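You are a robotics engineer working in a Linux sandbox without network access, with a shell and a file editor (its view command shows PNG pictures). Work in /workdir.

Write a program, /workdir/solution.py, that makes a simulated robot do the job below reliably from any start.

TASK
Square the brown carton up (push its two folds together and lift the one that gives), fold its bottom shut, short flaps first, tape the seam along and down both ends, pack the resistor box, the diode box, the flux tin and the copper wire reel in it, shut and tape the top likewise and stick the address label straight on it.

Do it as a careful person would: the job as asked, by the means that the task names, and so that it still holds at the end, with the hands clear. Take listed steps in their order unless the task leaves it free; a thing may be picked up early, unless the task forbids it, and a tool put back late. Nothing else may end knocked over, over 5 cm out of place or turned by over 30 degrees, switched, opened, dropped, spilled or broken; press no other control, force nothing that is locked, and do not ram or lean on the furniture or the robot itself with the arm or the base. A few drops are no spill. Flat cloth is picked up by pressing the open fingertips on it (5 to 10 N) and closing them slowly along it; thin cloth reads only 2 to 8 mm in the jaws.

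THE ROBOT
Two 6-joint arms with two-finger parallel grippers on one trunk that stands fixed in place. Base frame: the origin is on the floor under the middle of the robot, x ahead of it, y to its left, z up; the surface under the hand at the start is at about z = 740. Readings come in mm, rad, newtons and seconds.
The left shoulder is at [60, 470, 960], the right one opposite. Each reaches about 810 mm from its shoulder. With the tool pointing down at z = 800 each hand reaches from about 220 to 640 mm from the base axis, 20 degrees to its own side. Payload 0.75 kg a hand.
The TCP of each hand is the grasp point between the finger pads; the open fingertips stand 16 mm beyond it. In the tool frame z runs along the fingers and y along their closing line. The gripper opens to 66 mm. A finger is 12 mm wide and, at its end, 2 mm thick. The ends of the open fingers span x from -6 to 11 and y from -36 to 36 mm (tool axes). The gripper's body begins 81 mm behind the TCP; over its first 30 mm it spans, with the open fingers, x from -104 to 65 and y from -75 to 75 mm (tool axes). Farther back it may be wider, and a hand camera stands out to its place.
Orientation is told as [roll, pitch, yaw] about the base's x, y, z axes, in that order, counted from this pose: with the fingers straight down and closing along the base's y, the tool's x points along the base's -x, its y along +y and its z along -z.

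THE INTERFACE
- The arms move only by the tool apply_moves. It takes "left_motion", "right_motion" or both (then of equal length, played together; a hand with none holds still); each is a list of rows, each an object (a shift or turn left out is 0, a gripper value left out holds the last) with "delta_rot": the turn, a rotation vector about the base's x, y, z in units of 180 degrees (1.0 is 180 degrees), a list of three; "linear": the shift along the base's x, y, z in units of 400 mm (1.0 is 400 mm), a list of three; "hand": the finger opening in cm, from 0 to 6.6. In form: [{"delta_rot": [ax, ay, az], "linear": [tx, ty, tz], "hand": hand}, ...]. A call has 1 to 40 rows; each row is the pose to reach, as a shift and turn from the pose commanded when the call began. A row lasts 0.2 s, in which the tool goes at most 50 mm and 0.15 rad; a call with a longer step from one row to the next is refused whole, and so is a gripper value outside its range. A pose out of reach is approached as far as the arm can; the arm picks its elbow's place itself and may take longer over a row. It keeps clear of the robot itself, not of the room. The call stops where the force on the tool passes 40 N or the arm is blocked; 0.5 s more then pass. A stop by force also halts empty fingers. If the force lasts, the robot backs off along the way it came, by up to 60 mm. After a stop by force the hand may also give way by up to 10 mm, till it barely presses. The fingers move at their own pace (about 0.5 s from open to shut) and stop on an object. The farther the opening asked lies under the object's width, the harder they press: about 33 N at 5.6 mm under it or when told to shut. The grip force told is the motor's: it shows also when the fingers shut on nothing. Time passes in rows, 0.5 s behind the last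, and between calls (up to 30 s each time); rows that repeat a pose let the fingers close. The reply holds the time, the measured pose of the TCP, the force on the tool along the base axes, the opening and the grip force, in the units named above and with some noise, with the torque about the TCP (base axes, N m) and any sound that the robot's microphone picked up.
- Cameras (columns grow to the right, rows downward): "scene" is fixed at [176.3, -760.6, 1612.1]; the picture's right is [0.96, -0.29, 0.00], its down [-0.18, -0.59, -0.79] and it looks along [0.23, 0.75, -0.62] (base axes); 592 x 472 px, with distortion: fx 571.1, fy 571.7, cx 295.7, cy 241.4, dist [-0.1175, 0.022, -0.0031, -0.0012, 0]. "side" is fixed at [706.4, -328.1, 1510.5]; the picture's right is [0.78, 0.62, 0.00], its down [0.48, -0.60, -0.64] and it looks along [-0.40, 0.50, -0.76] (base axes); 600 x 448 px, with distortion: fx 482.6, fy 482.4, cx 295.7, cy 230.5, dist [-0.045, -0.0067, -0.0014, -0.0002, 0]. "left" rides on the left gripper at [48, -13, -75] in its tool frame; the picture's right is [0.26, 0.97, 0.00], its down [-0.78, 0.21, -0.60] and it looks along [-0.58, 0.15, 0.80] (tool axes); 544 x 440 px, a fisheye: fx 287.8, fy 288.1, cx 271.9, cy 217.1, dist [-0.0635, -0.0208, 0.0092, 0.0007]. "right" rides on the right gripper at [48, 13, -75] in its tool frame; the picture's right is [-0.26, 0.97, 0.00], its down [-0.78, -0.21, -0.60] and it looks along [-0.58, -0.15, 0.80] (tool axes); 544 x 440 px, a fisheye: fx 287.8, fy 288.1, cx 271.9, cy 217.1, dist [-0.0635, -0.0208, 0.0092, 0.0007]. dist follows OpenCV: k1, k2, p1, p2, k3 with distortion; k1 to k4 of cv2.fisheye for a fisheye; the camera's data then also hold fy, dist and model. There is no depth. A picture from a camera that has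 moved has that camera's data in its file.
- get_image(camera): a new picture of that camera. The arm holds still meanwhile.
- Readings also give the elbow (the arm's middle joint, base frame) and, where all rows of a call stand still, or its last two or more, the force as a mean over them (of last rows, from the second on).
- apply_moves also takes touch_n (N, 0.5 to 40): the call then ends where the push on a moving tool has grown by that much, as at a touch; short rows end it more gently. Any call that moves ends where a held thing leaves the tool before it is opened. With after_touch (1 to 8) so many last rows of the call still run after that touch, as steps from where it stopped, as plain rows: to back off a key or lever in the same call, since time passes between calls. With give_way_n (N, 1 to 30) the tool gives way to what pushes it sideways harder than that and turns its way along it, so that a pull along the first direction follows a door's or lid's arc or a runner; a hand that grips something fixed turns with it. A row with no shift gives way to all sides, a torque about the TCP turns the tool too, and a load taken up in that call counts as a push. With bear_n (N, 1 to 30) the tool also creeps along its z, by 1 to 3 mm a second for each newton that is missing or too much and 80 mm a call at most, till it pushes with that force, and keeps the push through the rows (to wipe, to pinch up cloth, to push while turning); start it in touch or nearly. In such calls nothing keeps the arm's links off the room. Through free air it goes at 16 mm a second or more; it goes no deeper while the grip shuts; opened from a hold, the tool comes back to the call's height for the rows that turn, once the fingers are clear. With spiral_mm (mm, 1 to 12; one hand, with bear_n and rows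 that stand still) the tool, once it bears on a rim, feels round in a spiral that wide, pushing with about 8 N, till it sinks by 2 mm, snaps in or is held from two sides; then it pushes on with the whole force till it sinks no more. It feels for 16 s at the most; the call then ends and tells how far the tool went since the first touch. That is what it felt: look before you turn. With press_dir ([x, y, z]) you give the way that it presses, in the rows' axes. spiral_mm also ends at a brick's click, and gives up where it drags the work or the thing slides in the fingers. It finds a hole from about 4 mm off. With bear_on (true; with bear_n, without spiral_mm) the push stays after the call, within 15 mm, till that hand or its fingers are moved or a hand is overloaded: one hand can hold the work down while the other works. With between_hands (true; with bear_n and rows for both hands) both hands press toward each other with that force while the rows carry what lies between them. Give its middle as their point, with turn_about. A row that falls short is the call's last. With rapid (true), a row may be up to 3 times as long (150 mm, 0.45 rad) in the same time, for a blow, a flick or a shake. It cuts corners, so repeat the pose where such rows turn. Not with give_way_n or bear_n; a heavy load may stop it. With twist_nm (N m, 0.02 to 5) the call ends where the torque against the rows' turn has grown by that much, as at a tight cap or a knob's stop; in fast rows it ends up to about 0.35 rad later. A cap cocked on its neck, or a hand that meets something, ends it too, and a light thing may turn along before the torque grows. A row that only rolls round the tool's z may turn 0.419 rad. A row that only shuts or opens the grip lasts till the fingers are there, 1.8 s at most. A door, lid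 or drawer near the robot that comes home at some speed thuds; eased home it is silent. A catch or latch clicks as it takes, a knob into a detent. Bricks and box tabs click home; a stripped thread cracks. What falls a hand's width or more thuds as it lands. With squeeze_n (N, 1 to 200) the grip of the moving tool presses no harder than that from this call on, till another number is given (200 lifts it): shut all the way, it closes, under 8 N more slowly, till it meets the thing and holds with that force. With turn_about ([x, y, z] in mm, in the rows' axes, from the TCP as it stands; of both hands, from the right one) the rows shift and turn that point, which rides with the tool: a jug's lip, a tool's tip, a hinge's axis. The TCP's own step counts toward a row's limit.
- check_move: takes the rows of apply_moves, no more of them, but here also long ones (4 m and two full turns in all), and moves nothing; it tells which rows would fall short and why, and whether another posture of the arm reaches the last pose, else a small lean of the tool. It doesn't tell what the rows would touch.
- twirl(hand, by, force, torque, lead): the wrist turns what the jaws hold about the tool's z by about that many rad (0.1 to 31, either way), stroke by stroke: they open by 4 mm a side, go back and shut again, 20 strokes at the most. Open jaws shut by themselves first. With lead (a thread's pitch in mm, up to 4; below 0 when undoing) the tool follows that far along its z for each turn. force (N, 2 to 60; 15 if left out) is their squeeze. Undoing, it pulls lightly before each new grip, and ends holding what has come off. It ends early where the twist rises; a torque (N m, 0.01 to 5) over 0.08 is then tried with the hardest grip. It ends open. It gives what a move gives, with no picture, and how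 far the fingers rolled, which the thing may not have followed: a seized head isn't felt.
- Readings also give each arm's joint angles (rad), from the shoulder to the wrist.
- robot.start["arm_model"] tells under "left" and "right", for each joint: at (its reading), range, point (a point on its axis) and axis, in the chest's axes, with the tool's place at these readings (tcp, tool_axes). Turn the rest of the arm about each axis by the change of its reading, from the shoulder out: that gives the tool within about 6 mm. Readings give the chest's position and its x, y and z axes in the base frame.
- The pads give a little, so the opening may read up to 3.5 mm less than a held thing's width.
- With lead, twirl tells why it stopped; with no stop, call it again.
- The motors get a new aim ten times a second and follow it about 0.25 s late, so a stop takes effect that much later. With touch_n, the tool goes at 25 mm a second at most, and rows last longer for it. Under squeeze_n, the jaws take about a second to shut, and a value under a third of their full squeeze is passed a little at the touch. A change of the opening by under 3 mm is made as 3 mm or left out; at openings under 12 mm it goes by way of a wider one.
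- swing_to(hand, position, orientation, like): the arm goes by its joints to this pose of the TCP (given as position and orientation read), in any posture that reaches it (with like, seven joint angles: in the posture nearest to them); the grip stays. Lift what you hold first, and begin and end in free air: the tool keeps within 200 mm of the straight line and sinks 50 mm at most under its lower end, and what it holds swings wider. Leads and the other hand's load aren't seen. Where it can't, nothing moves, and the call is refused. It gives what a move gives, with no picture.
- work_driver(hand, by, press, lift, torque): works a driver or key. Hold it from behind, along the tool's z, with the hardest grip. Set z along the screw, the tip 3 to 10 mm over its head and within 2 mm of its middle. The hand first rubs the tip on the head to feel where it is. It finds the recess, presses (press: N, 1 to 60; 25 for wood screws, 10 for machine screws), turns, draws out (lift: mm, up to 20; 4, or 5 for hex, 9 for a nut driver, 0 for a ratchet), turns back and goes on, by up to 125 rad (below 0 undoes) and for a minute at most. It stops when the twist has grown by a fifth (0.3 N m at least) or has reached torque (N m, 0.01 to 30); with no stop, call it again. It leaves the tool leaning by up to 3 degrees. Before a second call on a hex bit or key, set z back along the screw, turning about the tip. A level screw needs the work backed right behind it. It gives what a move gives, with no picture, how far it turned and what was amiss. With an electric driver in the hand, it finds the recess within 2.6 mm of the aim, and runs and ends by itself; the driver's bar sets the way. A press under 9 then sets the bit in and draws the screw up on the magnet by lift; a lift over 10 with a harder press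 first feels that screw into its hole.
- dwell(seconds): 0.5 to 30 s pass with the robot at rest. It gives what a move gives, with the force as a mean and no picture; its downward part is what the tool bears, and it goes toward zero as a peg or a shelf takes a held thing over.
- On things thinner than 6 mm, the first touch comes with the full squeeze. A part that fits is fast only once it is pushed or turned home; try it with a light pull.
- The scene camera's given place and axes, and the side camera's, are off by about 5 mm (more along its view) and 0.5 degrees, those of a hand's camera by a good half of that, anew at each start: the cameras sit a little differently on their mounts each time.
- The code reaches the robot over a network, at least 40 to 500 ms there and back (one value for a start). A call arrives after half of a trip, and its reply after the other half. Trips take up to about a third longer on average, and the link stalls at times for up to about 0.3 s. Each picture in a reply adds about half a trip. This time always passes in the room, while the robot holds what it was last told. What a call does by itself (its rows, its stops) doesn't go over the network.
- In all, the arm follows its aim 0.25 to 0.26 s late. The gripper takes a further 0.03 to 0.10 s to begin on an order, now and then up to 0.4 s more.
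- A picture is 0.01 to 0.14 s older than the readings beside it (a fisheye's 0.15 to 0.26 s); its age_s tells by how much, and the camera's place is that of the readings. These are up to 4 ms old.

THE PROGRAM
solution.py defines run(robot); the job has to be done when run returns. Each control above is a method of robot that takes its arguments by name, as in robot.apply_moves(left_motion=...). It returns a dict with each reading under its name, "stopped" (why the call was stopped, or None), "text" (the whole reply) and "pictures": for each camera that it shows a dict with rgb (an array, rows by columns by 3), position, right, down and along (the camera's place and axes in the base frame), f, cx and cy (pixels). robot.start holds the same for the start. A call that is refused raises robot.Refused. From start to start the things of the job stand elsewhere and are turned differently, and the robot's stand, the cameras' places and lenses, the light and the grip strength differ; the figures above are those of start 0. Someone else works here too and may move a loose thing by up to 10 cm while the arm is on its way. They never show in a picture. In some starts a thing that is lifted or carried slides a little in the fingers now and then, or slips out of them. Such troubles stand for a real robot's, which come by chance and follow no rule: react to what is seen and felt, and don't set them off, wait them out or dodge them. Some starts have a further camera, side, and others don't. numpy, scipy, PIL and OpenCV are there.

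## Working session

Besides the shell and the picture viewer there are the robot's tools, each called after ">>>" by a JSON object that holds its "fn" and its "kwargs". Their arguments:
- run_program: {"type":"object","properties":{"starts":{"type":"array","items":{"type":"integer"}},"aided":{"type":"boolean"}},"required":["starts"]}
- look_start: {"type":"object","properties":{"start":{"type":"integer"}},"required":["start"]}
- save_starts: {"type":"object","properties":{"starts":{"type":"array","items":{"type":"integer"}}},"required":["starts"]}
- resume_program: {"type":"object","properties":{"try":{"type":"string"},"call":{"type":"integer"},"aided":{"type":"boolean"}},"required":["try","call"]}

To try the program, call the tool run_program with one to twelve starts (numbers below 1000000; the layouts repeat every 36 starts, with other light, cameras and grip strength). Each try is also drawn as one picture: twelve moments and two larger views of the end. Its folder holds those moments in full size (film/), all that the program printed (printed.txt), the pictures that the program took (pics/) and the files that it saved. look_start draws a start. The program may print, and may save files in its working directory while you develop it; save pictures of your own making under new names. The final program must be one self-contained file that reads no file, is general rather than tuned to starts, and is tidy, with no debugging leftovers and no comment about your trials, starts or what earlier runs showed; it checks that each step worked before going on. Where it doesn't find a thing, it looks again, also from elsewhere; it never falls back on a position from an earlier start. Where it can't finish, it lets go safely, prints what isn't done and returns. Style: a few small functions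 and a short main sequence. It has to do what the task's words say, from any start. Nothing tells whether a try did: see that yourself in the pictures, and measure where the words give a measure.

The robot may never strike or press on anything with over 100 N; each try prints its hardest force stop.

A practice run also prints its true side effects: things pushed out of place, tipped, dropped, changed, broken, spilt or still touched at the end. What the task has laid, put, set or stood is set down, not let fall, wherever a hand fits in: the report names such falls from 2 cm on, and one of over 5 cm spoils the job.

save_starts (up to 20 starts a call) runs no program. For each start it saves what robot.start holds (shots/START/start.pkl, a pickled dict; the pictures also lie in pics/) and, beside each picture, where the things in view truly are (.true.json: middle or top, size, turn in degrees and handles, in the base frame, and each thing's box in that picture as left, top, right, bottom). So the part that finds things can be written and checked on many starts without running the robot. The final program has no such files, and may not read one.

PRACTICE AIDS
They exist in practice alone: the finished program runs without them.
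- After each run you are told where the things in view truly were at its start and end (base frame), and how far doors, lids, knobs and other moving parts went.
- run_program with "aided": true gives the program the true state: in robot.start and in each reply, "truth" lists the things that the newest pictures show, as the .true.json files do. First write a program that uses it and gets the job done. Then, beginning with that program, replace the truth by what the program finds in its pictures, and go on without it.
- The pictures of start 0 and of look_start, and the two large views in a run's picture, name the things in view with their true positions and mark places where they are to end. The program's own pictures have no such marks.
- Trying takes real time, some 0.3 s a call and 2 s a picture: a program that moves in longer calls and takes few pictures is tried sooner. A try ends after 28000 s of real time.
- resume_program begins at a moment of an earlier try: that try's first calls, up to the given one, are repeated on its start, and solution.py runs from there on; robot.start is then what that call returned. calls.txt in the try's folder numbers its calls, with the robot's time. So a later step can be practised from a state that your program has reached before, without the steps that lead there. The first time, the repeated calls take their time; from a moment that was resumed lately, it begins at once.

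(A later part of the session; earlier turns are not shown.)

```bash
cd /workdir && grep -n "def tip_over" -A75 src/p4_steps.py; cat mk.py; grep -n "def x9" -A40 src/dev.py
```

```text
604:def tip_over(g):
605-    """Pinch the carton by its long walls and roll it onto an end wall, its open top to the robot."""
606-    box = find_carton(g)
607-    if box.shape['lie'] == 'on end':
608-        return
609-    if abs(box.yaw) > 6:
610-        steer(g, box, sidestep(box, 200, 0))
611-    box = find_carton(g).shifted(-20, 0, 14)
612-    keys = np.array([(*box.p, box.yaw, 0), (*box.p + 20 * Z, box.yaw, 0), (410, 200, 962, 0, 10),
613-                     (410, 200, 962, 0, 75), (410, 200, 910, 0, 90), (410, 200, 872, 0, 90)])
614-
615-    def station(key, inward, up=0):
616-        return {hand: on_wall(hand, Place(key[:3] + up * Z, key[3]), key[4], 5 - key[4] / 18, inward)
617-                for hand in HANDS}
618-
619-    g.travel(station(keys[0], -30))
620-    g.go(station(keys[0], -12), width={LEFT: OPEN, RIGHT: 0}, hold=2, exact=True)
621-    squeeze(g, box, 8)
622-    g.go(station(keys[0], 3), mm=4, hold=2)
623-    g.go(*[station(a + (b - a) * t, 3) for a, b in zip(keys, keys[1:]) for t in (1 / 3, 2 / 3, 1)],
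624-         mm=8, rad=0.06, hold=1)
625-    squeeze(g, box, 0)
626-    g.carton = carton_at((396, 200, 854), 0, lie='on end', closed=True, shear=87)
627-    g.go(station(keys[-1], -15), mm=4)
628-    g.go(station(keys[-1], -60, 160))
629-    require(find_carton(g).shape['lie'] == 'on end', 'it has slipped back')
630-
631-
632-@step('stand the carton on its bottom')
633-def stand_on_bottom(g):
634-    if find_carton(g).shape['lie'] == 'on end':
635-        stand_up(g, vec(-96, 0, 112), 10, carton_at((385, 182, 792.5), 32, closed=True, shear=92), 0)
636-        unclamp(g, g.left)
637-    require(find_carton(g).shape['lie'] == 'standing', 'it has slipped back')
638-
639-
640-# ---------------------------------------------------------------- packing
641-
642-@step('open the long flaps wide')
643-def splay(g):
644-    box = find_carton(g)
645-
646-    def station(angle, off):
647-        return {LEFT: on_flap(box, 'left', angle, -off, aim(0, -10), 56),
648-                RIGHT: on_flap(box, 'right', angle, -off, aim(5, 45), 56)}
649-
650-    start = max(box.shape['left'], box.shape['right'])
651-    g.travel(raised(station(start, 28), 70), 0)
652-    g.go(raised(station(start, 28), 35), exact=True)
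653-    g.go(station(start, 25), *[station(angle, 3) for angle in np.linspace(start, -100, 11)], mm=6, hold=10)
654-    g.go(station(-70, 8), station(-50, 8), raised(station(-40, 20), 70), mm=10)
655-    expect(g, left=-50, right=-50)
656-    box = find_carton(g)
657-    require(max(box.shape['left'], box.shape['right']) < -40, 'they spring back')
658-
659-
660-@step('move the open carton')
661-def haul(g, y, yaw):
662-    box = find_carton(g)
663-    side = np.sign(y - box.p[1])
664-    sweep(g, box, sidestep(box, y, yaw), 75 * side, side)
665-    require(abs(find_carton(g).p[1] - y) < 15, 'it does not follow')
666-
667-
668-# Each good's place along the carton, out of the short flaps' sweep, and the long wall that it goes to.
669-SLOTS = dict(zip(GOODS, ((-34, -1), (34, -1), (-40, 1), (27, 1))))
670-
671-
672-def pack(g, name):
673-    (length, width, height), (x, side), box = GOODS[name], SLOTS[name], find_carton(g)
674-    pick(g, g.left, name)
675-    g.left.rise(955)
676-    tip = x, side * (76 - length / 2 + (length - width) / 3), 748 + height - 14 - box.p[2]
677-    set_down(g.left, box.pose(tip, turn(Y, -10 * np.sign(x)) @ aim(90 * side - 12 * (side > 0), 20)), 190)
678-    expect(g)
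679-
# python3 mk.py [final] [stop=K] [real=carton,good] [quit] [resume=RUN:STAGE] [x=extra.py]
import sys,re,pickle,zlib,base64,glob
o=dict(a.split('=') if '=' in a else (a,1) for a in sys.argv[1:])
P=['p1_core','p2_camera','p3_find','p3b_fit','p3c_look','p4_steps','p5_main']; rd=lambda f:open(f'/workdir/src/{f}.py').read()
s=''.join(map(rd,P))
if 'final' not in o:
    s=s.replace("    if score(way[None], 3).max() >","    QUALITY[:] = score(way[None], 3)[:, 0]\n    if score(way[None], 3).max() >").replace("        if merit(box, views, doubt=0.48)","        QUALITY[:] = [merit(box, views) / (merit(box, views) - merit(box, views, doubt=1))]\n        if merit(box, views, doubt=0.48)")+"\nQUALITY = []\n"
    res=''
    if 'resume' in o:
        SS=[]
        for one in o['resume'].split(','):
            run,st=one.split(':')
            for d in sorted(glob.glob(f'/workdir/runs/{run}')):
                S=pickle.load(open(d+'/states.pkl','rb')).get(int(st))
                if S: SS.append(S); print('resume',d.split('/')[-1],'call',S['call'])
        res=base64.b64encode(zlib.compress(pickle.dumps(SS))).decode()
    names=[n for n in re.findall(r'^def (\w+)',rd('p4_steps')+rd('p3c_look'),re.M) if n not in('require','step','first_found','looks','survey','look')]
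    real=o.get('real','all'); real='carton,good,label,gun,grip,tape,packed,stuck' if real=='all' else real
    s+=f"\nSTOP={o.get('stop',99)}; REAL={real.split(',')}; QUIT={o.get('quit',0)}; TRACE={o.get('trace',0)}; STEPNAMES={set(names)}\nRESUME='{res}'\n"+rd('dev')
    if 'x' in o: s+='\n'+rd(o['x'])
compile(s,'s','exec'); open('/workdir/solution.py','w').write(s)
```

View /workdir/v/a.png

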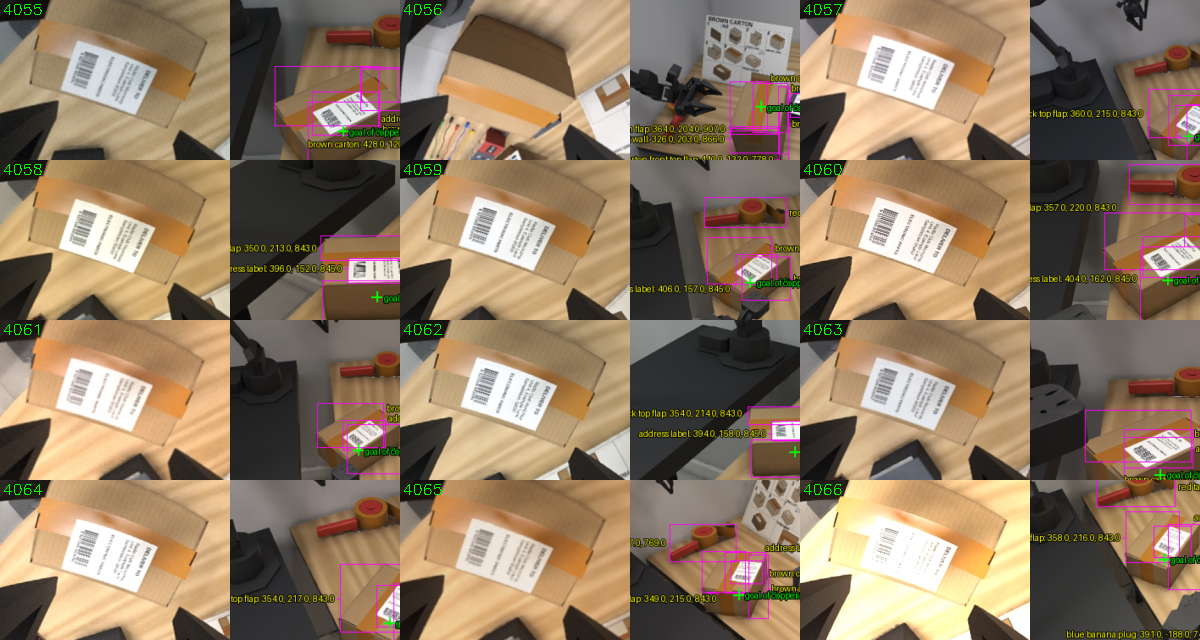

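```bash
cd /workdir && cat src/x9.py; cat src/dev.py; cat src/p5_main.py
```

```text
def expt(g):
    box = find_carton(g)
    if abs(box.yaw) > 6:
        steer(g, box, sidestep(box, 200, 0))
    box = find_carton(g).shifted(-20, 0, 14)
    def station(inward):
        return {hand: on_wall(hand, box, 0, 5, inward) for hand in HANDS}
    g.travel(station(-30))
    g.go(station(-12), width={LEFT: OPEN, RIGHT: 0}, hold=2, exact=True)
    squeeze(g, box, 8)
    for inward in (-9, -7, -5, -3, -1, 1, 2):
        g.go(station(inward), mm=4, hold=2)
    for c in ('scene', 'right'): g.call('get_image', camera=c)
    raise Unfinished('end')
STAGES[8] = 'expt(g)'


# ================================================================ DEV HARNESS
import pickle, base64, zlib, sys, time
LOG, STATES, CALLS = [], {}, [0]
I = lambda v: ','.join('%d' % round(x) for x in v)
def say(*a):
    with open('dev.txt', 'a') as f: print('%d' % CALLS[0], *a, file=f)
def whence():
    f = sys._getframe(); o = []
    while f:
        n = f.f_code.co_name
        if n in STEPNAMES and n not in o: o.append(n)
        f = f.f_back
    return '/'.join(o[::-1])
_call = Rig.call
def call(self, name, **a):
    CALLS[0] += 1
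    _call(self, name, **a)
    t = self.last['text']
    if name != 'get_image' and name != 'dwell':
        extra = ' '.join(l for l in t.split('\n') if 'heard' in l or 'out of reach' in l)
        say('   .', whence(), 't%d' % self.last['t'], *['%s %s e%s F%s w%.0f' % (h[0], I(a_.tip()), I(a_.error()[:3]), I(a_.read('ft_force')), a_.width())
            for h, a_ in self.arms.items() if h + '_motion' in a or a.get('hand') == h], self.last['stopped'] or '', extra)
Rig.call = call
_photograph = photograph
def photograph(arm):
    v = _photograph(arm); v.truth = {t['name']: t for t in arm.rig.last.get('truth', [])}
    v.record = dict(hand=v.hand, q=v.q, picture=arm.rig.last['pictures'][arm.hand], offsets=arm.offsets, mount=arm.mount, call=CALLS[0], width=arm.width(),
                    other={h: (a.joints() + a.offsets, a.width()) for h, a in arm.rig.arms.items()})
    if 'calibrate' in whence(): LOG.append(dict(kind='cal', views=[v.record]))
    return v
def truths(g, views, enough):
    T = {}
    for v in views: T.update(v.truth)
    for c in ('side', 'scene'):
        if enough(T) or not AIDED[0]: break
        if c in CAMS: g.call('get_image', camera=c); T.update({t['name']: t for t in g.last['truth']})
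    return T
def plain(x):
    if isinstance(x, Place): return ('Place', x.p, x.yaw, x.shape)
    if isinstance(x, dict): return {k: plain(v) for k, v in x.items()}
    return x
def rich(x):
    if isinstance(x, tuple) and len(x) == 4 and isinstance(x[0], str): return Place(x[1], x[2], **x[3])
    if isinstance(x, dict): return {k: rich(v) for k, v in x.items()}
    return x
def show(x):
    if x is None: return 'None'
    if isinstance(x, Place): return '%s y%.0f ' % (I(x.p), x.yaw) + ' '.join(k[0] + (v if isinstance(v, str) else '%d' % v) for k, v in x.shape.items() if k != 'size')
    if isinstance(x, tuple): return 'a%.0f %s' % (x[0], I(x[1]))
    return str(x)
WALLS = ('front', 'back', 'left', 'right')
def wall_centres(T):
    ax = [-vec(*T[k]['axis']) for k in ('brown carton left wall', 'brown carton right wall', 'brown carton back wall') if k in T]
    if not ax: return None, {}
    a = ax[0] / norm(ax[0]); C = {}
    for w in WALLS:
        t = T.get('brown carton' if w == 'front' else f'brown carton {w} wall')
        if t: C[w] = vec(*t['centre']); continue
        for end, s in (('top', 1), ('bottom', -1)):
            t = T.get(f'brown carton {w} {end} flap')
            if t: C[w] = vec(*t['pivot']) - s * a * (51 if w in ('front', 'back') else 47)
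    return a, C
def true_carton(g, views):
    def enough(T):
        a, C = wall_centres(T)
        return len(C) == 4 and (sum('top flap' in k for k in T) == 4 or sum('bottom flap' in k for k in T) == 4)
    T = truths(g, views, enough); a, C = wall_centres(T)
    if len(C) < 3: return None, T
    for w, o, p, q in (('front', 'back', 'left', 'right'), ('back', 'front', 'left', 'right'), ('left', 'right', 'front', 'back'), ('right', 'left', 'front', 'back')):
        if w not in C: C[w] = C[p] + C[q] - C[o]
    c = sum(C.values()) / 4; u = C['left'] - C['right']; u /= norm(u)
    lie = 'standing' if abs(a[2]) > .7 else 'on end' if abs(u[2]) > .7 else 'lying'
    d = u if lie == 'standing' else a; yaw = np.degrees(np.arctan2(d[1], d[0])); ref = 25 if lie == 'standing' else 0
    yaw = (yaw - ref + 90) % 180 - 90 + ref; F = turn(Z, yaw) @ LIES[lie]; up = 'top' if a @ F[:, 2] > 0 else 'bottom'; low = 'bottom' if up == 'top' else 'top'
    loc = {w: (C[w] - c) @ F for w in WALLS}; names = {}
    names['near'], names['far'] = sorted(('left', 'right'), key=lambda w: loc[w][0]); names['right'], names['left'] = sorted(('front', 'back'), key=lambda w: loc[w][1])
    w = loc[names['left']] - loc[names['right']]; th = next(180 - T[k]['now'] if 'back' in k else T[k]['now'] for k in ('brown carton right wall', 'brown carton left wall', 'brown carton back wall') if k in T)
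    shear = th if (w[0] > 0) == (th < 90) else 180 - th
    prior = g.carton.shape if g.carton else {}
    flaps = {k: T.get(f'brown carton {w} {up} flap', {'now': prior.get(k, 0)})['now'] for k, w in names.items()}
    tilt = np.degrees(np.arccos(min(1, abs((a if lie == 'standing' else u if lie == 'on end' else np.cross(a, u))[2]))))
    return carton_at(c, yaw, lie=lie, shear=shear, closed=up == 'top', **flaps, tilt=tilt), T
def true_good(g, name, views):
    T = truths(g, views, lambda T: name in T); t = T.get(name)
    return t and Place(t['centre'], t['yaw'], size=GOODS[name]), T
def true_label(g, views):
    T = truths(g, views, lambda T: 'address label' in T); t = T.get('address label')
    return t and Place(t['centre'], t['yaw'] + 90), T
def true_gun(g, views):
    T = truths(g, views, lambda T: 'red tape gun' in T); t = T.get('red tape gun')
    return t and Place(t['centre'], t['yaw'], tilt=t['tilt']), T
def true_grip(g, view):
    T = truths(g, [view], lambda T: 'red tape gun' in T); t = T.get('red tape gun'); p, R = g.left.pose()
    if not t: return None, T
    c, h = (vec(*t['centre']) - p) @ R, (vec(*t['handles'][0]) - p) @ R; d = c - h
    a = np.degrees(np.arctan2(d[2], -d[0])); b = np.degrees(np.arcsin(d[1] / norm(d)) - np.arctan2(17, 93))
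    return (a, c + gun_axes(a) @ turn(Z, b) @ (142.5, -51.5, 0)), T
def wrap(kind):
    real, true = globals().get('fit_' + kind), globals()['true_' + kind]
    def fit(g, *a):
        views = a[-1] if isinstance(a[-1], list) else [a[-1]]; prior = plain(dict(seen=g.seen, carton=g.carton, known=g.known, gun=g.gun, grip=g.grip, label=g.label))
        t0 = time.process_time(); got = real(g, *a) if kind in REAL else None; dt = time.process_time() - t0
        t, T = true(g, *a) if AIDED[0] else (None, {})
        LOG.append(dict(kind=kind, args=a[:-1], views=[v.record for v in views], prior=prior, true=plain(t), T=T, got=plain(got), where=whence(), call=CALLS[0]))
        say(whence(), kind, *a[:-1], 'TRUE', show(t), *(['GOT', show(got), 'q' + I(100 * np.array(QUALITY)), '%.1fs' % dt] if kind in REAL else []))
        return got if kind in REAL else t
    globals()['fit_' + kind] = fit
true_packed, true_stuck = true_good, true_label
for kind in ('carton', 'good', 'label', 'gun', 'grip', 'packed', 'stuck'): wrap(kind)
_print = print
def print(*a, file=None, **k):
    if file is None: say('PRINT', *a); _print(CALLS[0], *a, **k)
    else: _print(*a, file=file, **k)
AIDED, CAMS, FAILS = [True], ['scene'], []
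def state(g):
    return dict(g={k: plain(getattr(g, k)) for k in vars(g) if k not in ('robot', 'last', 'arms', 'left', 'right', 'survey', 'taken')}, cams=CAMS,
                arms={h: {k: v for k, v in vars(a).items() if k != 'rig'} for h, a in g.arms.items()}, call=CALLS[0], t=g.last['t'])
_roll_tape = roll_tape
def roll_tape(g, box):
    n = CALLS[0]; _roll_tape(g, box); print('rips', [l.count('rip') for l in open('dev.txt') if ' . ' in l and 'roll_tape' in l and int(l.split()[0]) > n and 'rip' in l])
_go = Arm.go
def trace(g, want):
    T = truths(g, [], lambda T: 'red tape gun' in T and len(wall_centres(T)[1]) == 4); t = T.get('red tape gun'); a, C = wall_centres(T)
    if not t or len(C) < 4: return say('TRACE none')
    c = sum(C.values()) / 4; u = C['left'] - C['right']; yaw = (np.degrees(np.arctan2(u[1], u[0])) + 65) % 180 - 65; top = Place(c + 55 * Z, yaw)
    d = vec(*t['centre']) - t['handles'][0]; d /= norm(d); y = g.left.pose()[1][:, 1]; z = np.cross(d, y); z /= norm(z); z *= np.sign(z @ g.left.pose()[1] @ gun_axes(g.grip[0])[:, 2])
    G = np.c_[d, np.cross(z, d), z] @ turn(Z, -10.4); r = top.local(t['centre'] + G @ ROLLER); A = top.R.T @ G
    say('TRACE want', I(want), 'roller', I(r), 'axis x%.0f z%.0f' % (np.degrees(A[0, 2]), np.degrees(A[2, 2])), 'lean %.0f' % np.degrees(np.arctan2(-A[0, 0], -A[2, 0])), 'box', I(c[:2]), '%.1f' % yaw, 'gy%d t%d' % (t['yaw'], t['tilt']),
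        'flaps', I([T[k]['now'] for k in T if ('front' in k or 'back' in k) and 'flap' in k and T[k]['centre'][2] > c[2]]), g.sounds.replace('heard:', ''))
def go(self, *poses, **k):
    f = sys._getframe(1); _go(self, *poses, **k)
    if TRACE and f.f_code.co_name == 'roll': s = self.rig.sounds; trace(self.rig, f.f_locals['points'][-1]); self.rig.sounds = s
Arm.go = go
_tape_seen = tape_seen
def tape_seen(box, views):
    r = _tape_seen(box, views); LOG.append(dict(kind='tape', views=[v.record for v in views], true=plain(box), where=whence(), call=CALLS[0])); return r
_untaped = untaped
def untaped(g):
    r = _untaped(g); print('bare', r); return r if 'tape' in REAL else []
def run(robot):
    g = Rig(robot); AIDED[0] = 'truth' in robot.start; first = 0
    try:
        if RESUME:
            S = min(pickle.loads(zlib.decompress(base64.b64decode(RESUME))), key=lambda S: sum(norm(d['q'] - d['offsets'] - g.arms[h].joints()) for h, d in S['arms'].items()) + abs(S.get('t', g.last['t']) - g.last['t']) / 100); first = S['stage']; CALLS[0] = S['call']; CAMS[:] = S['cams']
            vars(g).update(rich(S['g']))
            for h, d in S['arms'].items(): vars(g.arms[h]).update(d)
        else:
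            CAMS[:] = list(robot.start['pictures'])
            for arm in g.arms.values(): arm.anchor()
        for k, stage in enumerate(STAGES):
            if k < first: continue
            STATES[k] = dict(state(g), stage=k); STATES[k] = pickle.loads(pickle.dumps(STATES[k])); say('STAGE', k, stage, 't%d' % g.last['t'])
            if k == STOP: break
            eval(stage)
        else: g.travel({}); print('DONE t%d' % g.last['t'])
    except (Setback, Unfinished) as what:
        print('Not done:', what, 'stage', k)
        if not QUIT: withdraw(g)
    finally:
        pickle.dump(STATES, open('states.pkl', 'wb')); pickle.dump(LOG, open('log.pkl', 'wb'))
SHUT = ['fold_shorts(g)', 'fold_longs(g)', 'tape(g)']
STAGES = (['calibrate(g)', 'clear_table(g)', 'square_up(g)', 'stand_on_top(g)', 'push_shorts_singly(g)'] + SHUT + ['tip_over(g)', 'stand_on_bottom(g)', 'pack_all(g)'] + SHUT + ['stick_label(g)'])
_withdraw = withdraw
def withdraw(g):
    FAILS.append(1)
    if len(FAILS) == QUIT: raise Unfinished('QUIT')
    _withdraw(g)


# ---------------------------------------------------------------- the job

JOB = (calibrate, clear_table, square_up, stand_on_top, push_shorts_singly, shut, tip_over, stand_on_bottom,
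       pack_all, shut, stick_label)


def run(robot):
    g = Rig(robot)
    try:
        for arm in g.arms.values():
            arm.anchor()
        for stage in JOB:
            stage(g)
        g.travel({})
    except (Setback, Unfinished) as what:
        withdraw(g)
        print(f'Not done: {what}, and all that comes after it.')
```

```bash
cd /workdir && cat src/p1_core.py
```

```text
"""Square up, pack, tape and label a carton with two arms and their hand cameras.

Lengths are in mm, forces in N, joint angles in rad and all other angles in degrees.
A pose is a pair (position of the TCP, rotation matrix of the tool) in the base frame.
"""
import contextlib
import itertools

import cv2
import numpy as np
from scipy.spatial.transform import Rotation

HANDS = LEFT, RIGHT = 'left', 'right'
X, Y, Z = np.eye(3)
TABLE = 740.0
DOWN = np.diag([-1.0, 1.0, -1.0])
TIP = np.array([0.0, 0.0, 16.0])
OPEN = 66


class Setback(Exception):
    """A move was stopped or a check failed; the step may be tried again."""


class Unfinished(Exception):
    """A step has failed for good."""


# ---------------------------------------------------------------- geometry

def vec(*values):
    return np.array(values, float)


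def norm(v):
    return np.linalg.norm(v, axis=-1)


def sin(angle):
    return np.sin(np.radians(angle))


def cos(angle):
    return np.cos(np.radians(angle))


def turn(axis, angle):
    return cv2.Rodrigues(axis * np.radians(angle))[0]


def turn_between(a, b):
    return Rotation.from_matrix(b @ a.T).as_rotvec()


def aim(heading, tilt, spin=0):
    """The tool leaning from straight down toward a heading, then spun about its fingers."""
    return turn(Z, heading) @ turn(Y, -tilt) @ DOWN @ turn(Z, spin)


def at(point, R, local=TIP):
    """The pose that puts a point of the tool, by default its tip, on a point of the room."""
    return vec(*point) - R @ local, R


def raised(pose, dz):
    """A pose, or each pose of a station, moved up."""
    if isinstance(pose, dict):
        return {hand: raised(one, dz) for hand, one in pose.items()}
    return pose[0] + dz * Z, pose[1]


def blend(a, b, t):
    return a[0] + (b[0] - a[0]) * t, cv2.Rodrigues(turn_between(a[1], b[1]) * t)[0] @ a[1]


def steps_between(a, b, mm, rad):
    return int(np.ceil(max(1, norm(b[0] - a[0]) / mm, norm(turn_between(a[1], b[1])) / rad)))


class Place:
    """The frame of a thing on the table: its middle, its heading and its shape values."""

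    def __init__(self, p, yaw, **shape):
        self.p, self.yaw, self.R, self.shape = vec(*p), yaw, turn(Z, yaw), shape

    def point(self, x, y, z):
        return self.p + self.R @ (x, y, z)

    def pose(self, point, R, local=TIP):
        return at(self.point(*point), self.R @ R, local)

    def local(self, point):
        return (point - self.p) @ self.R

    def shifted(self, x=0, y=0, z=0, **shape):
        return Place(self.point(x, y, z), self.yaw, **{**self.shape, **shape})


# ---------------------------------------------------------------- the arms' model

SIDE = {LEFT: 1, RIGHT: -1}
SHOULDER = {LEFT: vec(60, 470, 960), RIGHT: vec(60, -470, 960)}
UPPER_ARM, FOREARM, WRIST_TO_TCP = vec(60, 0, 300), 300.0, 199.7
LOW = vec(-3.054, -1.815, 0.035, -3.054, -1.833, -3.054)
HIGH = vec(3.054, 1.222, 3.107, 3.054, 2.199, 3.054)
# How far each joint sags per N m of weight, and how far friction makes it trail.
SAG = vec(0, 3.6, 1.5, 12, 8, 0) / 1000
TRAIL, TRAIL_PER_NM = vec(2.4, 5, 5, 3, 3.5, 2) / 1000, vec(0, 2, 1.3, 0, 0, 0) / 1000
STIFFNESS = vec(130, 260, 260, 60, 60, 30)
# Balls (x, y, z, radius) that cover the gripper's body and cameras, in the tool frame.
BODY = np.array([(-8, y, -91, 22) for y in (-60, -30, 0, 30, 60)]
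                + [(x, y, -91, 16) for x in (-25, 12) for y in (-62, 62)]
                + [(55, 0, -85, 24), (30, 0, -95, 20), (-95, 0, -118, 32), (-55, 0, -118, 18),
                   (0, 0, -130, 35), (0, 0, -165, 35)], float)
FINGER = np.array([(3, 1, 12, 5), (3, 2, -5, 9), (0, 5, -28, 15), (0, 4, -55, 24)], float)


def chain(hand, q):
    """Joint axes, points on them, and the pose, for joint angles q."""
    deg = np.degrees(q) * vec(-SIDE[hand], 1, 1, -SIDE[hand], 1, -SIDE[hand])
    frames = list(itertools.accumulate(map(turn, (Z, Y, Y, Z, Y, Z), deg), np.matmul))
    axes = [F[:, 1] if k in (1, 2, 4) else -SIDE[hand] * F[:, 2] for k, F in enumerate(frames)]
    elbow = SHOULDER[hand] + frames[1] @ UPPER_ARM
    wrist = elbow + frames[2][:, 2] * FOREARM
    points = [SHOULDER[hand]] * 2 + [elbow] + [wrist] * 3
    return np.array(axes), np.array(points), wrist + frames[5][:, 2] * WRIST_TO_TCP, frames[5]


def forward(hand, q):
    return chain(hand, q)[2:]


def inverse(hand, pose, bend=1):
    """Joint angles for a pose, with the wrist bent the way that the sign of bend tells."""
    w = pose[0] - pose[1][:, 2] * WRIST_TO_TCP - SHOULDER[hand]
    heading, out, upper = np.arctan2(w[1], w[0]), norm(w[:2]), norm(UPPER_ARM)
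    inner = (upper ** 2 + w @ w - FOREARM ** 2) / (2 * upper * norm(w))
    lean = np.arctan2(out, w[2]) - np.arccos(min(inner, 1))
    q2 = lean - np.arctan2(UPPER_ARM[0], UPPER_ARM[2])
    q3 = (np.arctan2(out - upper * np.sin(lean), w[2] - upper * np.cos(lean)) - q2) % (2 * np.pi)
    M = (turn(Z, np.degrees(heading)) @ turn(Y, np.degrees(q2 + q3))).T @ pose[1]
    b, s = np.copysign(1, bend), -SIDE[hand]
    return vec(s * heading, q2, q3, s * np.arctan2(b * M[1, 2], b * M[0, 2]),
               b * np.arccos(np.clip(M[2, 2], -1, 1)), s * np.arctan2(b * M[2, 1], -b * M[2, 0]))


def within_reach(hand, pose, reach=602):
    """The pose, drawn toward the shoulder if the arm would be stretched out for it."""
    out = pose[0] - pose[1][:, 2] * WRIST_TO_TCP - SHOULDER[hand]
    return pose[0] - out * max(0, 1 - reach / norm(out)), pose[1]


def leeway(q):
    """How far joint angles are from their limits, a straight elbow and a straight wrist."""
    return min((q - LOW).min(), (HIGH - q).min(), q[2] - 0.3, abs(q[4]) - 0.15)


def weight_torques(hand, q):
    axes, points, _, R = chain(hand, q)
    elbow, wrist = points[2:4]
    masses = ((0.8, 0.3 * points[0] + 0.7 * elbow, 1), (0.7, (elbow + wrist) / 2, 2),
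              (0.8, wrist + R @ (-8, 0, 91), 4))
    return sum(-9.81e-3 * kg * np.cross(axes, centre - points)[:, 2] * (np.arange(6) <= last)
               for kg, centre, last in masses)


def hand_balls(pose, width=OPEN):
    finger = FINGER + (0, width / 2, 0, 0)
    balls = np.vstack([BODY, finger, finger * (1, -1, 1, 1)])
    return np.c_[pose[0] + balls[:, :3] @ pose[1].T, balls[:, 3]]


def arm_balls(hand, q):
    axes, points, p, R = chain(hand, q)
    upper = points[2] - points[0]
    corner = points[0] + 0.96 * upper - 0.19 * np.cross(axes[1], upper)
    links = np.vstack([np.linspace(points[3], points[2], 7), corner, (corner + points[0]) / 2])
    return np.vstack([hand_balls((p, R)), np.c_[links, np.full(len(links), 40)]])


# ---------------------------------------------------------------- free paths

# Blocks (middle, axes, half sizes) to travel clear of: all that lies on the table or on the
# robot's plate, the wall on the left, the leaning cards, the robot's rear frame and bases.
CARDS = vec(760, 0, 800), turn(Y, 20), vec(100, 900, 280)
ROOM = [(vec(400, 0, 700), np.eye(3), vec(900, 900, 135)), (vec(0, 740, 900), np.eye(3), vec(900, 100, 900)),
        CARDS, (vec(-215, 0, 900), np.eye(3), vec(100, 300, 900))]
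REST = {LEFT: at((330, 430, 1080), aim(-30, 15)), RIGHT: at((290, -300, 1030), aim(35, 25))}
BASES = [(p - 55 * Z, np.eye(3), vec(70, 70, 90)) for p in SHOULDER.values()]


def clearance(balls, blocks):
    return min(((norm(np.maximum(abs((balls[:, :3] - p) @ R) - half, 0)) - balls[:, 3]).min()
                for p, R, half in blocks), default=np.inf)


def joint_path(knots, step):
    return np.vstack([np.linspace(a, b, int(abs(b - a).max() / step) + 2)[1:]
                      for a, b in zip(knots, knots[1:])])


def route(room, start, goal):
    """Knots in joint space from start to goal, bent where room(q) tells of too little clearance."""
    def cost(knots):
        return sum(max(0, min(25, *(r - 3 + 40 * abs(q - e).max() for e, r in ends)) - room(q)) ** 2
                   for q in joint_path(knots, 0.1))

    ends, rng = [(start, room(start)), (goal, room(goal))], np.random.default_rng(0)
    best = straight = np.linspace(start, goal, 5)
    lowest = cost(best)
    for _ in range(300):
        if lowest < 10:
            break
        trial = best.copy()
        trial[1:4] += np.outer(rng.integers(0, 2, 3), rng.normal(0, rng.choice((0.05, 0.15, 0.3)), 6))
        price = cost(trial)
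        if price < lowest:
            best, lowest = trial, price
    for joints, share in itertools.product((*np.eye(6), np.ones(6)), (1, 0.7, 0.4)):
        trial = best - share * joints * (best - straight)
        if abs(trial - best).max() > 0.01 and cost(trial) <= max(lowest, 10):
            best = trial
    return best


# ---------------------------------------------------------------- moving the arms

class Arm:
    """One arm. Its goals are true poses; what it is told makes up for offsets, sag and friction."""

    def __init__(self, rig, hand):
        self.rig, self.hand = rig, hand
        self.offsets, self.mount, self.blind, self.table = np.zeros(6), np.zeros(6), None, None
        self.heading, self.learned = np.zeros(6), np.zeros((2, 6))
        self.push, self.lever, self.weight = np.zeros(3), TIP, 0
        self.goal, self.q, self.told = self.pose(), self.joints(), self.reading()

    def read(self, name):
        return self.rig.last[f'{self.hand}_{name}']

    def reading(self):
        return vec(*self.read('position')), Rotation.from_euler('xyz', self.read('orientation')).as_matrix() @ DOWN

    def joints(self):
        return np.delete(self.read('joint angles'), 2)

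    def width(self):
        return self.read('gripper_width')

    def pose(self):
        (p, R), q = self.reading(), self.joints()
        (p0, R0), (p1, R1) = forward(self.hand, q), forward(self.hand, q + self.offsets)
        return p + p1 - p0, R1 @ R0.T @ R

    def tip(self, local=TIP):
        p, R = self.pose()
        return p + R @ local

    def error(self):
        """The way to the goal: mm, and rad as mm on a lever of 200."""
        p, R = self.pose()
        return np.r_[self.goal[0] - p, 200 * turn_between(R, self.goal[1])]

    def order(self, pose):
        """Take a pose as the goal and work out what the motors have to be told for it."""
        pose = within_reach(self.hand, pose)
        q = inverse(self.hand, pose, self.q[4])
        self.heading = np.clip(self.heading + (q - self.q) / 0.004, -1, 1)
        self.learned *= np.exp(-abs(q - self.q).max())
        self.q, self.goal, load = q, pose, weight_torques(self.hand, q)
        axes, points, p, R = chain(self.hand, q)
        work = (np.cross(axes, p + R @ self.lever - points) @ self.push
                + np.cross(axes, p + R @ TIP - points)[:, 2] * self.weight)
        lead = (work / 1000 / STIFFNESS - SAG * load + self.heading * (TRAIL + TRAIL_PER_NM * abs(load))
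                + (self.learned[0] * (1 - self.heading) + self.learned[1] * (1 + self.heading)) / 2)
        p1, R1 = forward(self.hand, q - self.offsets + lead)
        return pose[0] + p1 - p, R1 @ R.T @ pose[1]

    def learn(self):
        """Move the edges of each joint's friction band by the error that is left."""
        axes, points, p, _ = chain(self.hand, self.q)
        J = np.vstack([np.cross(axes, p - points).T, 200 * axes.T])
        miss = J.T @ np.linalg.solve(J @ J.T + 400 * np.eye(6), self.error())
        for j in np.flatnonzero(abs(miss) > 0.0015):
            edge, before = int(miss[j] > 0), self.heading[j]
            self.heading[j] = np.sign(miss[j])
            if before * self.heading[j] > 0.5:
                self.learned[:, j] += miss[j]
            else:
                self.learned[edge, j] += miss[j] / 2
                self.learned[1 - edge, j] += miss[j] * abs(before)
        self.learned = np.clip(self.learned, -0.04, 0.04)

    def swing(self, pose, bend):
        """Go by the joints, which also makes the commanded pose known."""
        self.q, self.heading = inverse(self.hand, pose, bend), np.zeros(6)
        p, R = self.order(pose)
        self.rig.call('swing_to', hand=self.hand, position=list(p), like=list(np.insert(self.q, 2, 0)),
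                      orientation=list(Rotation.from_matrix(R @ DOWN).as_euler('xyz')))
        self.told = p, R

    def anchor(self):
        """Stop pushing and take the place where the hand stands as its goal."""
        self.push, self.learned = np.zeros(3), np.zeros((2, 6))
        try:
            self.swing(self.pose(), self.joints()[4])
        except Setback:
            self.told = self.reading()

    def go(self, *poses, push=None, exact=False, **options):
        if push is not None:
            self.push = vec(*push)
        self.rig.move({self.hand: poses}, **options)
        if exact:
            self.rig.settle(self.hand)

    def shift(self, x=0, y=0, z=0, **options):
        self.go((self.goal[0] + (x, y, z), self.goal[1]), **options)

    def land(self, pose, push):
        """Come down in small steps and press. Returns how far over the pose a high surface has made it stay."""
        for up in (11, 7, 3):
            self.go(raised(pose, up), mm=4)
            if self.error()[2] < -4:
                break
        up = max(0, up - self.error()[2] - 4.5)
        self.go(raised(pose, up), push=push, mm=4, hold=1)
        return up

    def rise(self, height, local=TIP):
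        higher = raised(self.goal, max(1, height - self.tip(local)[2]))
        self.go(within_reach(self.hand, higher, 570), push=(0, 0, 0))

    def grip(self, width, hold=2):
        self.go(self.goal, width=width, hold=hold)

    def gauge(self):
        """A function of joint angles: the clearance from the room, the carton, the other arm and the limits."""
        other, = (arm_balls(arm.hand, arm.q) for arm in self.rig.arms.values() if arm is not self)
        blocks = ROOM + self.rig.blocks

        def room(q):
            balls = arm_balls(self.hand, q)
            apart = norm(balls[:, None, :3] - other[:, :3]) - balls[:, None, 3] - other[:, 3]
            return min(clearance(balls, blocks), clearance(balls[:-2], BASES), apart.min(), 15 + 200 * leeway(q))
        return room

    def travel(self, pose, width=None, mm=46):
        """Go through free air."""
        self.push = np.zeros(3)
        goal = inverse(self.hand, pose, self.q[4])
        if abs(goal - self.q).max() > 0.001 or width and abs(width - self.width()) > 3:
            path = joint_path(route(self.gauge(), self.q, goal), 0.13)
            self.go(*[forward(self.hand, q) for q in path], width=width, mm=mm, rad=0.14)


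class Rig:
    """Both arms, the newest readings and what is known of the things on the table."""

    def __init__(self, robot):
        self.robot, self.last = robot, dict(robot.start)
        self.arms = {hand: Arm(self, hand) for hand in HANDS}
        self.left, self.right = self.arms.values()
        self.carton = self.seen = self.survey = self.label = self.taken = self.corner = None
        self.gun = self.gun_home = self.grip = None
        self.known, self.holding, self.sounds = {}, set(), ''

    @property
    def blocks(self):
        return [block_of(self.carton)] if self.carton else []

    def call(self, name, **arguments):
        try:
            self.last.update(getattr(self.robot, name)(**arguments))
        except self.robot.Refused as refusal:
            raise Setback(f'{name} was refused: {refusal}') from None
        self.sounds += ''.join(line for line in self.last['text'].split('\n') if 'heard' in line)

    def wait(self, seconds):
        self.call('dwell', seconds=seconds)

    def move(self, paths, width=None, mm=30, rad=0.11, hold=0):
        """Lead hands through their lists of poses together, at mm and rad a row."""
        arms = [self.arms[hand] for hand in paths]
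        rows = [[arm.told for arm in arms]]
        for goals in zip(*paths.values()):
            legs = [(arm.goal, goal) for arm, goal in zip(arms, goals)]
            count = max(steps_between(*leg, mm, rad) for leg in legs)
            for i in range(1, count + 1):
                jumps = list(zip(rows[-1], [arm.order(blend(*leg, i / count)) for arm, leg in zip(arms, legs)]))
                parts = max(steps_between(*jump, 48, 0.145) for jump in jumps)
                rows += [[blend(*jump, k / parts) for jump in jumps] for k in range(1, parts + 1)]
        rows = rows[1:] + rows[-1:] * hold
        for i in range(0, len(rows), 40):
            self.send(arms, rows[i:i + 40], width if isinstance(width, dict) else dict.fromkeys(paths, width))

    def send(self, arms, rows, widths):
        motions = {}
        for arm, poses in zip(arms, zip(*rows)):
            jaws = {} if widths[arm.hand] is None else {'hand': widths[arm.hand] / 10}
            motions[f'{arm.hand}_motion'] = [
                dict(linear=list((p - arm.told[0]) / 400), **jaws,
                     delta_rot=list(turn_between(arm.told[1], R) / np.pi)) for p, R in poses]
            arm.told = poses[-1]
        try:
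            self.call('apply_moves', **motions)
            if self.last['stopped'] or 'out of reach' in self.last['text']:
                raise Setback(self.last['stopped'] or 'a pose was out of reach')
        except Setback:
            for arm in self.arms.values():
                arm.anchor()
            raise

    def go(self, *stations, exact=False, **options):
        """Move one hand or both through stations, each given as {hand: pose}."""
        self.move({hand: [station[hand] for station in stations] for hand in stations[0]}, **options)
        if exact:
            self.settle(*stations[0])

    def travel(self, station, width=None):
        """Bring the hands of a station to their poses, and any other free hand to its rest."""
        for hand in sorted(set(HANDS) - self.holding, key=lambda hand: (hand in station, hand)):
            self.arms[hand].travel(station.get(hand, REST[hand]), width if hand in station else None)

    def settle(self, *hands):
        """Work off what friction has left of the way, in free air."""
        for allowed in (1.5, 1.8, 2.3, 3, 4, 5):
            errors = {hand: self.arms[hand].error() for hand in hands}
            off = [hand for hand, e in errors.items() if max(norm(e[:3]), norm(e[3:]) / 1.6) > allowed]
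            if not off:
                return
            for hand in off:
                self.arms[hand].learn()
            self.move({hand: [self.arms[hand].goal] for hand in off}, hold=1)
```

>>> {"fn": "resume_program", "kwargs": {"try": "127_start4056", "call": 483, "aided": true}}

```text
start 4056: the program ran to its end; ended at 953 s after 33 calls; force stops 1, the hardest at 40 N; side effects: pc carton is still touched; picture: runs/128_start4056/film.png
truly, at the start (base frame, mm): resistor box middle [359.0, 74.0, 755.0], turned -103.0 degrees; brown carton inside top [445.0, 395.0, 818.0], turned -90.0 degrees; diode box middle [467.0, 33.0, 754.0], turned -85.0 degrees; flux tin middle [447.0, -55.0, 753.0], turned 159.0 degrees; copper wire reel middle [333.0, -67.0, 756.0], turned -12.0 degrees; address label middle [558.0, 74.0, 815.0], turned -93.0 degrees; brown carton left bottom flap middle [405.0, 430.0, 748.0], turned to 0.0 degrees (shut 90.0, open 0.0); brown carton front bottom flap middle [401.0, 395.0, 742.0], turned to 0.0 degrees (shut 90.0, open 0.0); brown carton back bottom flap middle [401.0, 245.0, 751.0], turned to 0.0 degrees (shut 90.0, open 0.0); brown carton left wall middle [490.0, 430.0, 748.0], turned to 2.0 degrees (shut 90.0, open 0.0); brown carton right bottom flap middle [405.0, 210.0, 744.0], turned to -0.0 degrees (shut 90.0, open 0.0); brown carton back wall middle [490.0, 245.0, 751.0], turned to 178.0 degrees (shut 90.0, open 0.0); brown carton right wall middle [490.0, 210.0, 744.0], turned to 2.0 degrees (shut 90.0, open 0.0); brown carton left top flap middle [575.0, 430.0, 748.0], turned to 0.0 degrees (shut 90.0, open 0.0); brown carton front top flap middle [579.0, 395.0, 742.0], turned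 to 0.0 degrees (shut 90.0, open 0.0); red tape gun middle [491.0, 591.0, 769.0], turned 1.0 degrees
truly, at the end (base frame, mm): brown carton middle [412.0, 120.0, 866.0], turned -2.0 degrees; resistor box middle [365.0, -11.0, 755.0], turned 0.0 degrees; brown carton inside top [414.0, 197.0, 911.0], turned -2.0 degrees; diode box middle [461.0, 10.0, 754.0], turned -31.0 degrees; flux tin middle [447.0, -55.0, 753.0], turned 159.0 degrees; copper wire reel middle [333.0, -67.0, 756.0], turned -12.0 degrees; address label middle [558.0, 74.0, 815.0], turned -94.0 degrees; brown carton back wall middle [423.0, 273.0, 866.0], turned to 92.6 degrees (shut 90.0, open 0.0); brown carton front bottom flap middle [413.0, 158.0, 917.0], turned to 90.4 degrees (shut 90.0, open 0.0); brown carton back bottom flap middle [422.0, 235.0, 917.0], turned to 90.1 degrees (shut 90.0, open 0.0); brown carton left bottom flap middle [343.0, 197.0, 908.0], turned to 97.5 degrees (shut 90.0, open 0.0); brown carton back top flap middle [423.0, 272.0, 778.0], turned to 1.4 degrees (shut 90.0, open 0.0); brown carton front top flap middle [412.0, 120.0, 778.0], turned to -0.0 degrees (shut 90.0, open 0.0); brown carton left wall middle [306.0, 200.0, 866.0], turned to 87.4 degrees (shut 90.0, open 0.0); brown carton right bottom flap middle [491.0, 196.0, 909.0], turned to 96.8 degrees (shut 90.0, open 0.0); brown carton left top flap middle [306.0, 200.0, 782.0], turned to 0.0 degrees (shut 90.0, open 0.0)
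truly, parts that move: brown carton left bottom flap turns from 90 (shut) to 0 (open) degrees: 0 at the start, 0 to 163.3 on the way, 97.5 at the end; brown carton front bottom flap turns from 90 (shut) to 0 (open) degrees: 0 at the start, -1.5 to 90.5 on the way, 90.4 at the end; brown carton back bottom flap turns from 90 (shut) to 0 (open) degrees: 0 at the start, -6.9 to 90.5 on the way, 90.1 at the end; brown carton left wall turns from 90 (shut) to 0 (open) degrees: 2 at the start, 2 to 135 on the way, 87.4 at the end; brown carton right bottom flap turns from 90 (shut) to 0 (open) degrees: -0 at the start, -0 to 162.4 on the way, 96.8 at the end; brown carton back wall turns from 90 (shut) to 0 (open) degrees: 178 at the start, 45 to 178 on the way, 92.6 at the end; brown carton right wall turns from 90 (shut) to 0 (open) degrees: 2 at the start, 2 to 135 on the way, 87.4 at the end; brown carton left top flap turns from 90 (shut) to 0 (open) degrees: 0 at the start, 0 to 0 on the way, 0 at the end
516 Not done: stopped in row 3 (right hand): the force on the tool passed its limit at 40 N (the readings are from after the stop); the commanded pose is now the measured one stage 8
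```

>>> {"fn": "resume_program", "kwargs": {"try": "127_start4064", "call": 376, "aided": true}}

```text
start 4064: the program ran to its end; ended at 866 s after 31 calls; force stops 0; side effects: pc carton is still touched; pc carton back is still touched; picture: runs/129_start4064/film.png
truly, at the start (base frame, mm): resistor box middle [368.0, 70.0, 755.0], turned 3.0 degrees; brown carton inside top [375.0, 388.0, 818.0], turned -84.0 degrees; diode box middle [467.0, 76.0, 754.0], turned -118.0 degrees; flux tin middle [430.0, -46.0, 753.0], turned 23.0 degrees; copper wire reel middle [313.0, -57.0, 756.0], turned -19.0 degrees; address label middle [575.0, 7.0, 815.0], turned -104.0 degrees; brown carton left bottom flap middle [332.0, 419.0, 748.0], turned to 0.0 degrees (shut 90.0, open 0.0); brown carton left wall middle [416.0, 427.0, 748.0], turned to 2.0 degrees (shut 90.0, open 0.0); brown carton front bottom flap middle [331.0, 384.0, 742.0], turned to 0.0 degrees (shut 90.0, open 0.0); brown carton left top flap middle [501.0, 436.0, 748.0], turned to 0.0 degrees (shut 90.0, open 0.0); brown carton front top flap middle [508.0, 401.0, 742.0], turned to 0.0 degrees (shut 90.0, open 0.0); red tape gun middle [470.0, 600.0, 769.0], turned -3.0 degrees; brown carton back bottom flap middle [346.0, 235.0, 751.0], turned to 0.0 degrees (shut 90.0, open 0.0); brown carton back wall middle [434.0, 243.0, 751.0], turned to 178.0 degrees (shut 90.0, open 0.0); brown carton right bottom flap middle [353.0, 200.0, 744.0], turned to -0.0 degrees (shut 90.0, open 0.0); brown carton back top flap middle [523.0, 252.0, 751.0], turned to 0.0 degrees (shut 90.0, open 0.0)
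truly, at the end (base frame, mm): brown carton middle [431.0, 133.0, 866.0], turned 2.0 degrees; resistor box middle [382.0, 4.0, 755.0], turned -148.0 degrees; brown carton inside top [429.0, 210.0, 911.0], turned 2.0 degrees; diode box middle [464.0, 20.0, 754.0], turned -60.0 degrees; flux tin middle [430.0, -46.0, 753.0], turned 23.0 degrees; copper wire reel middle [313.0, -57.0, 756.0], turned -19.0 degrees; address label middle [575.0, 7.0, 815.0], turned -104.0 degrees; brown carton back wall middle [433.0, 287.0, 867.0], turned to 92.6 degrees (shut 90.0, open 0.0); brown carton back bottom flap middle [434.0, 248.0, 917.0], turned to 90.2 degrees (shut 90.0, open 0.0); brown carton front bottom flap middle [430.0, 171.0, 917.0], turned to 90.5 degrees (shut 90.0, open 0.0); brown carton left bottom flap middle [358.0, 206.0, 907.0], turned to 100.2 degrees (shut 90.0, open 0.0); brown carton front top flap middle [431.0, 133.0, 778.0], turned to 0.4 degrees (shut 90.0, open 0.0); brown carton back top flap middle [433.0, 287.0, 778.0], turned to -0.2 degrees (shut 90.0, open 0.0); brown carton left wall middle [320.0, 206.0, 867.0], turned to 87.4 degrees (shut 90.0, open 0.0); brown carton right bottom flap middle [506.0, 214.0, 908.0], turned to 97.7 degrees (shut 90.0, open 0.0); brown carton left top flap middle [320.0, 206.0, 782.0], turned to -0.0 degrees (shut 90.0, open 0.0)
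truly, parts that move: brown carton left bottom flap turns from 90 (shut) to 0 (open) degrees: 0 at the start, 0 to 169.1 on the way, 100.2 at the end; brown carton left wall turns from 90 (shut) to 0 (open) degrees: 2 at the start, 2 to 135 on the way, 87.4 at the end; brown carton front bottom flap turns from 90 (shut) to 0 (open) degrees: 0 at the start, 0 to 90.6 on the way, 90.5 at the end; brown carton left top flap turns from 90 (shut) to 0 (open) degrees: 0 at the start, 0 to 0 on the way, -0 at the end; brown carton front top flap turns from 90 (shut) to 0 (open) degrees: 0 at the start, -0.3 to 5.5 on the way, 0.4 at the end; brown carton back bottom flap turns from 90 (shut) to 0 (open) degrees: 0 at the start, -7.7 to 90.6 on the way, 90.2 at the end; brown carton back wall turns from 90 (shut) to 0 (open) degrees: 178 at the start, 45 to 178 on the way, 92.6 at the end; brown carton right bottom flap turns from 90 (shut) to 0 (open) degrees: -0 at the start, -0 to 165.3 on the way, 97.7 at the end
407 Not done: end stage 8
```

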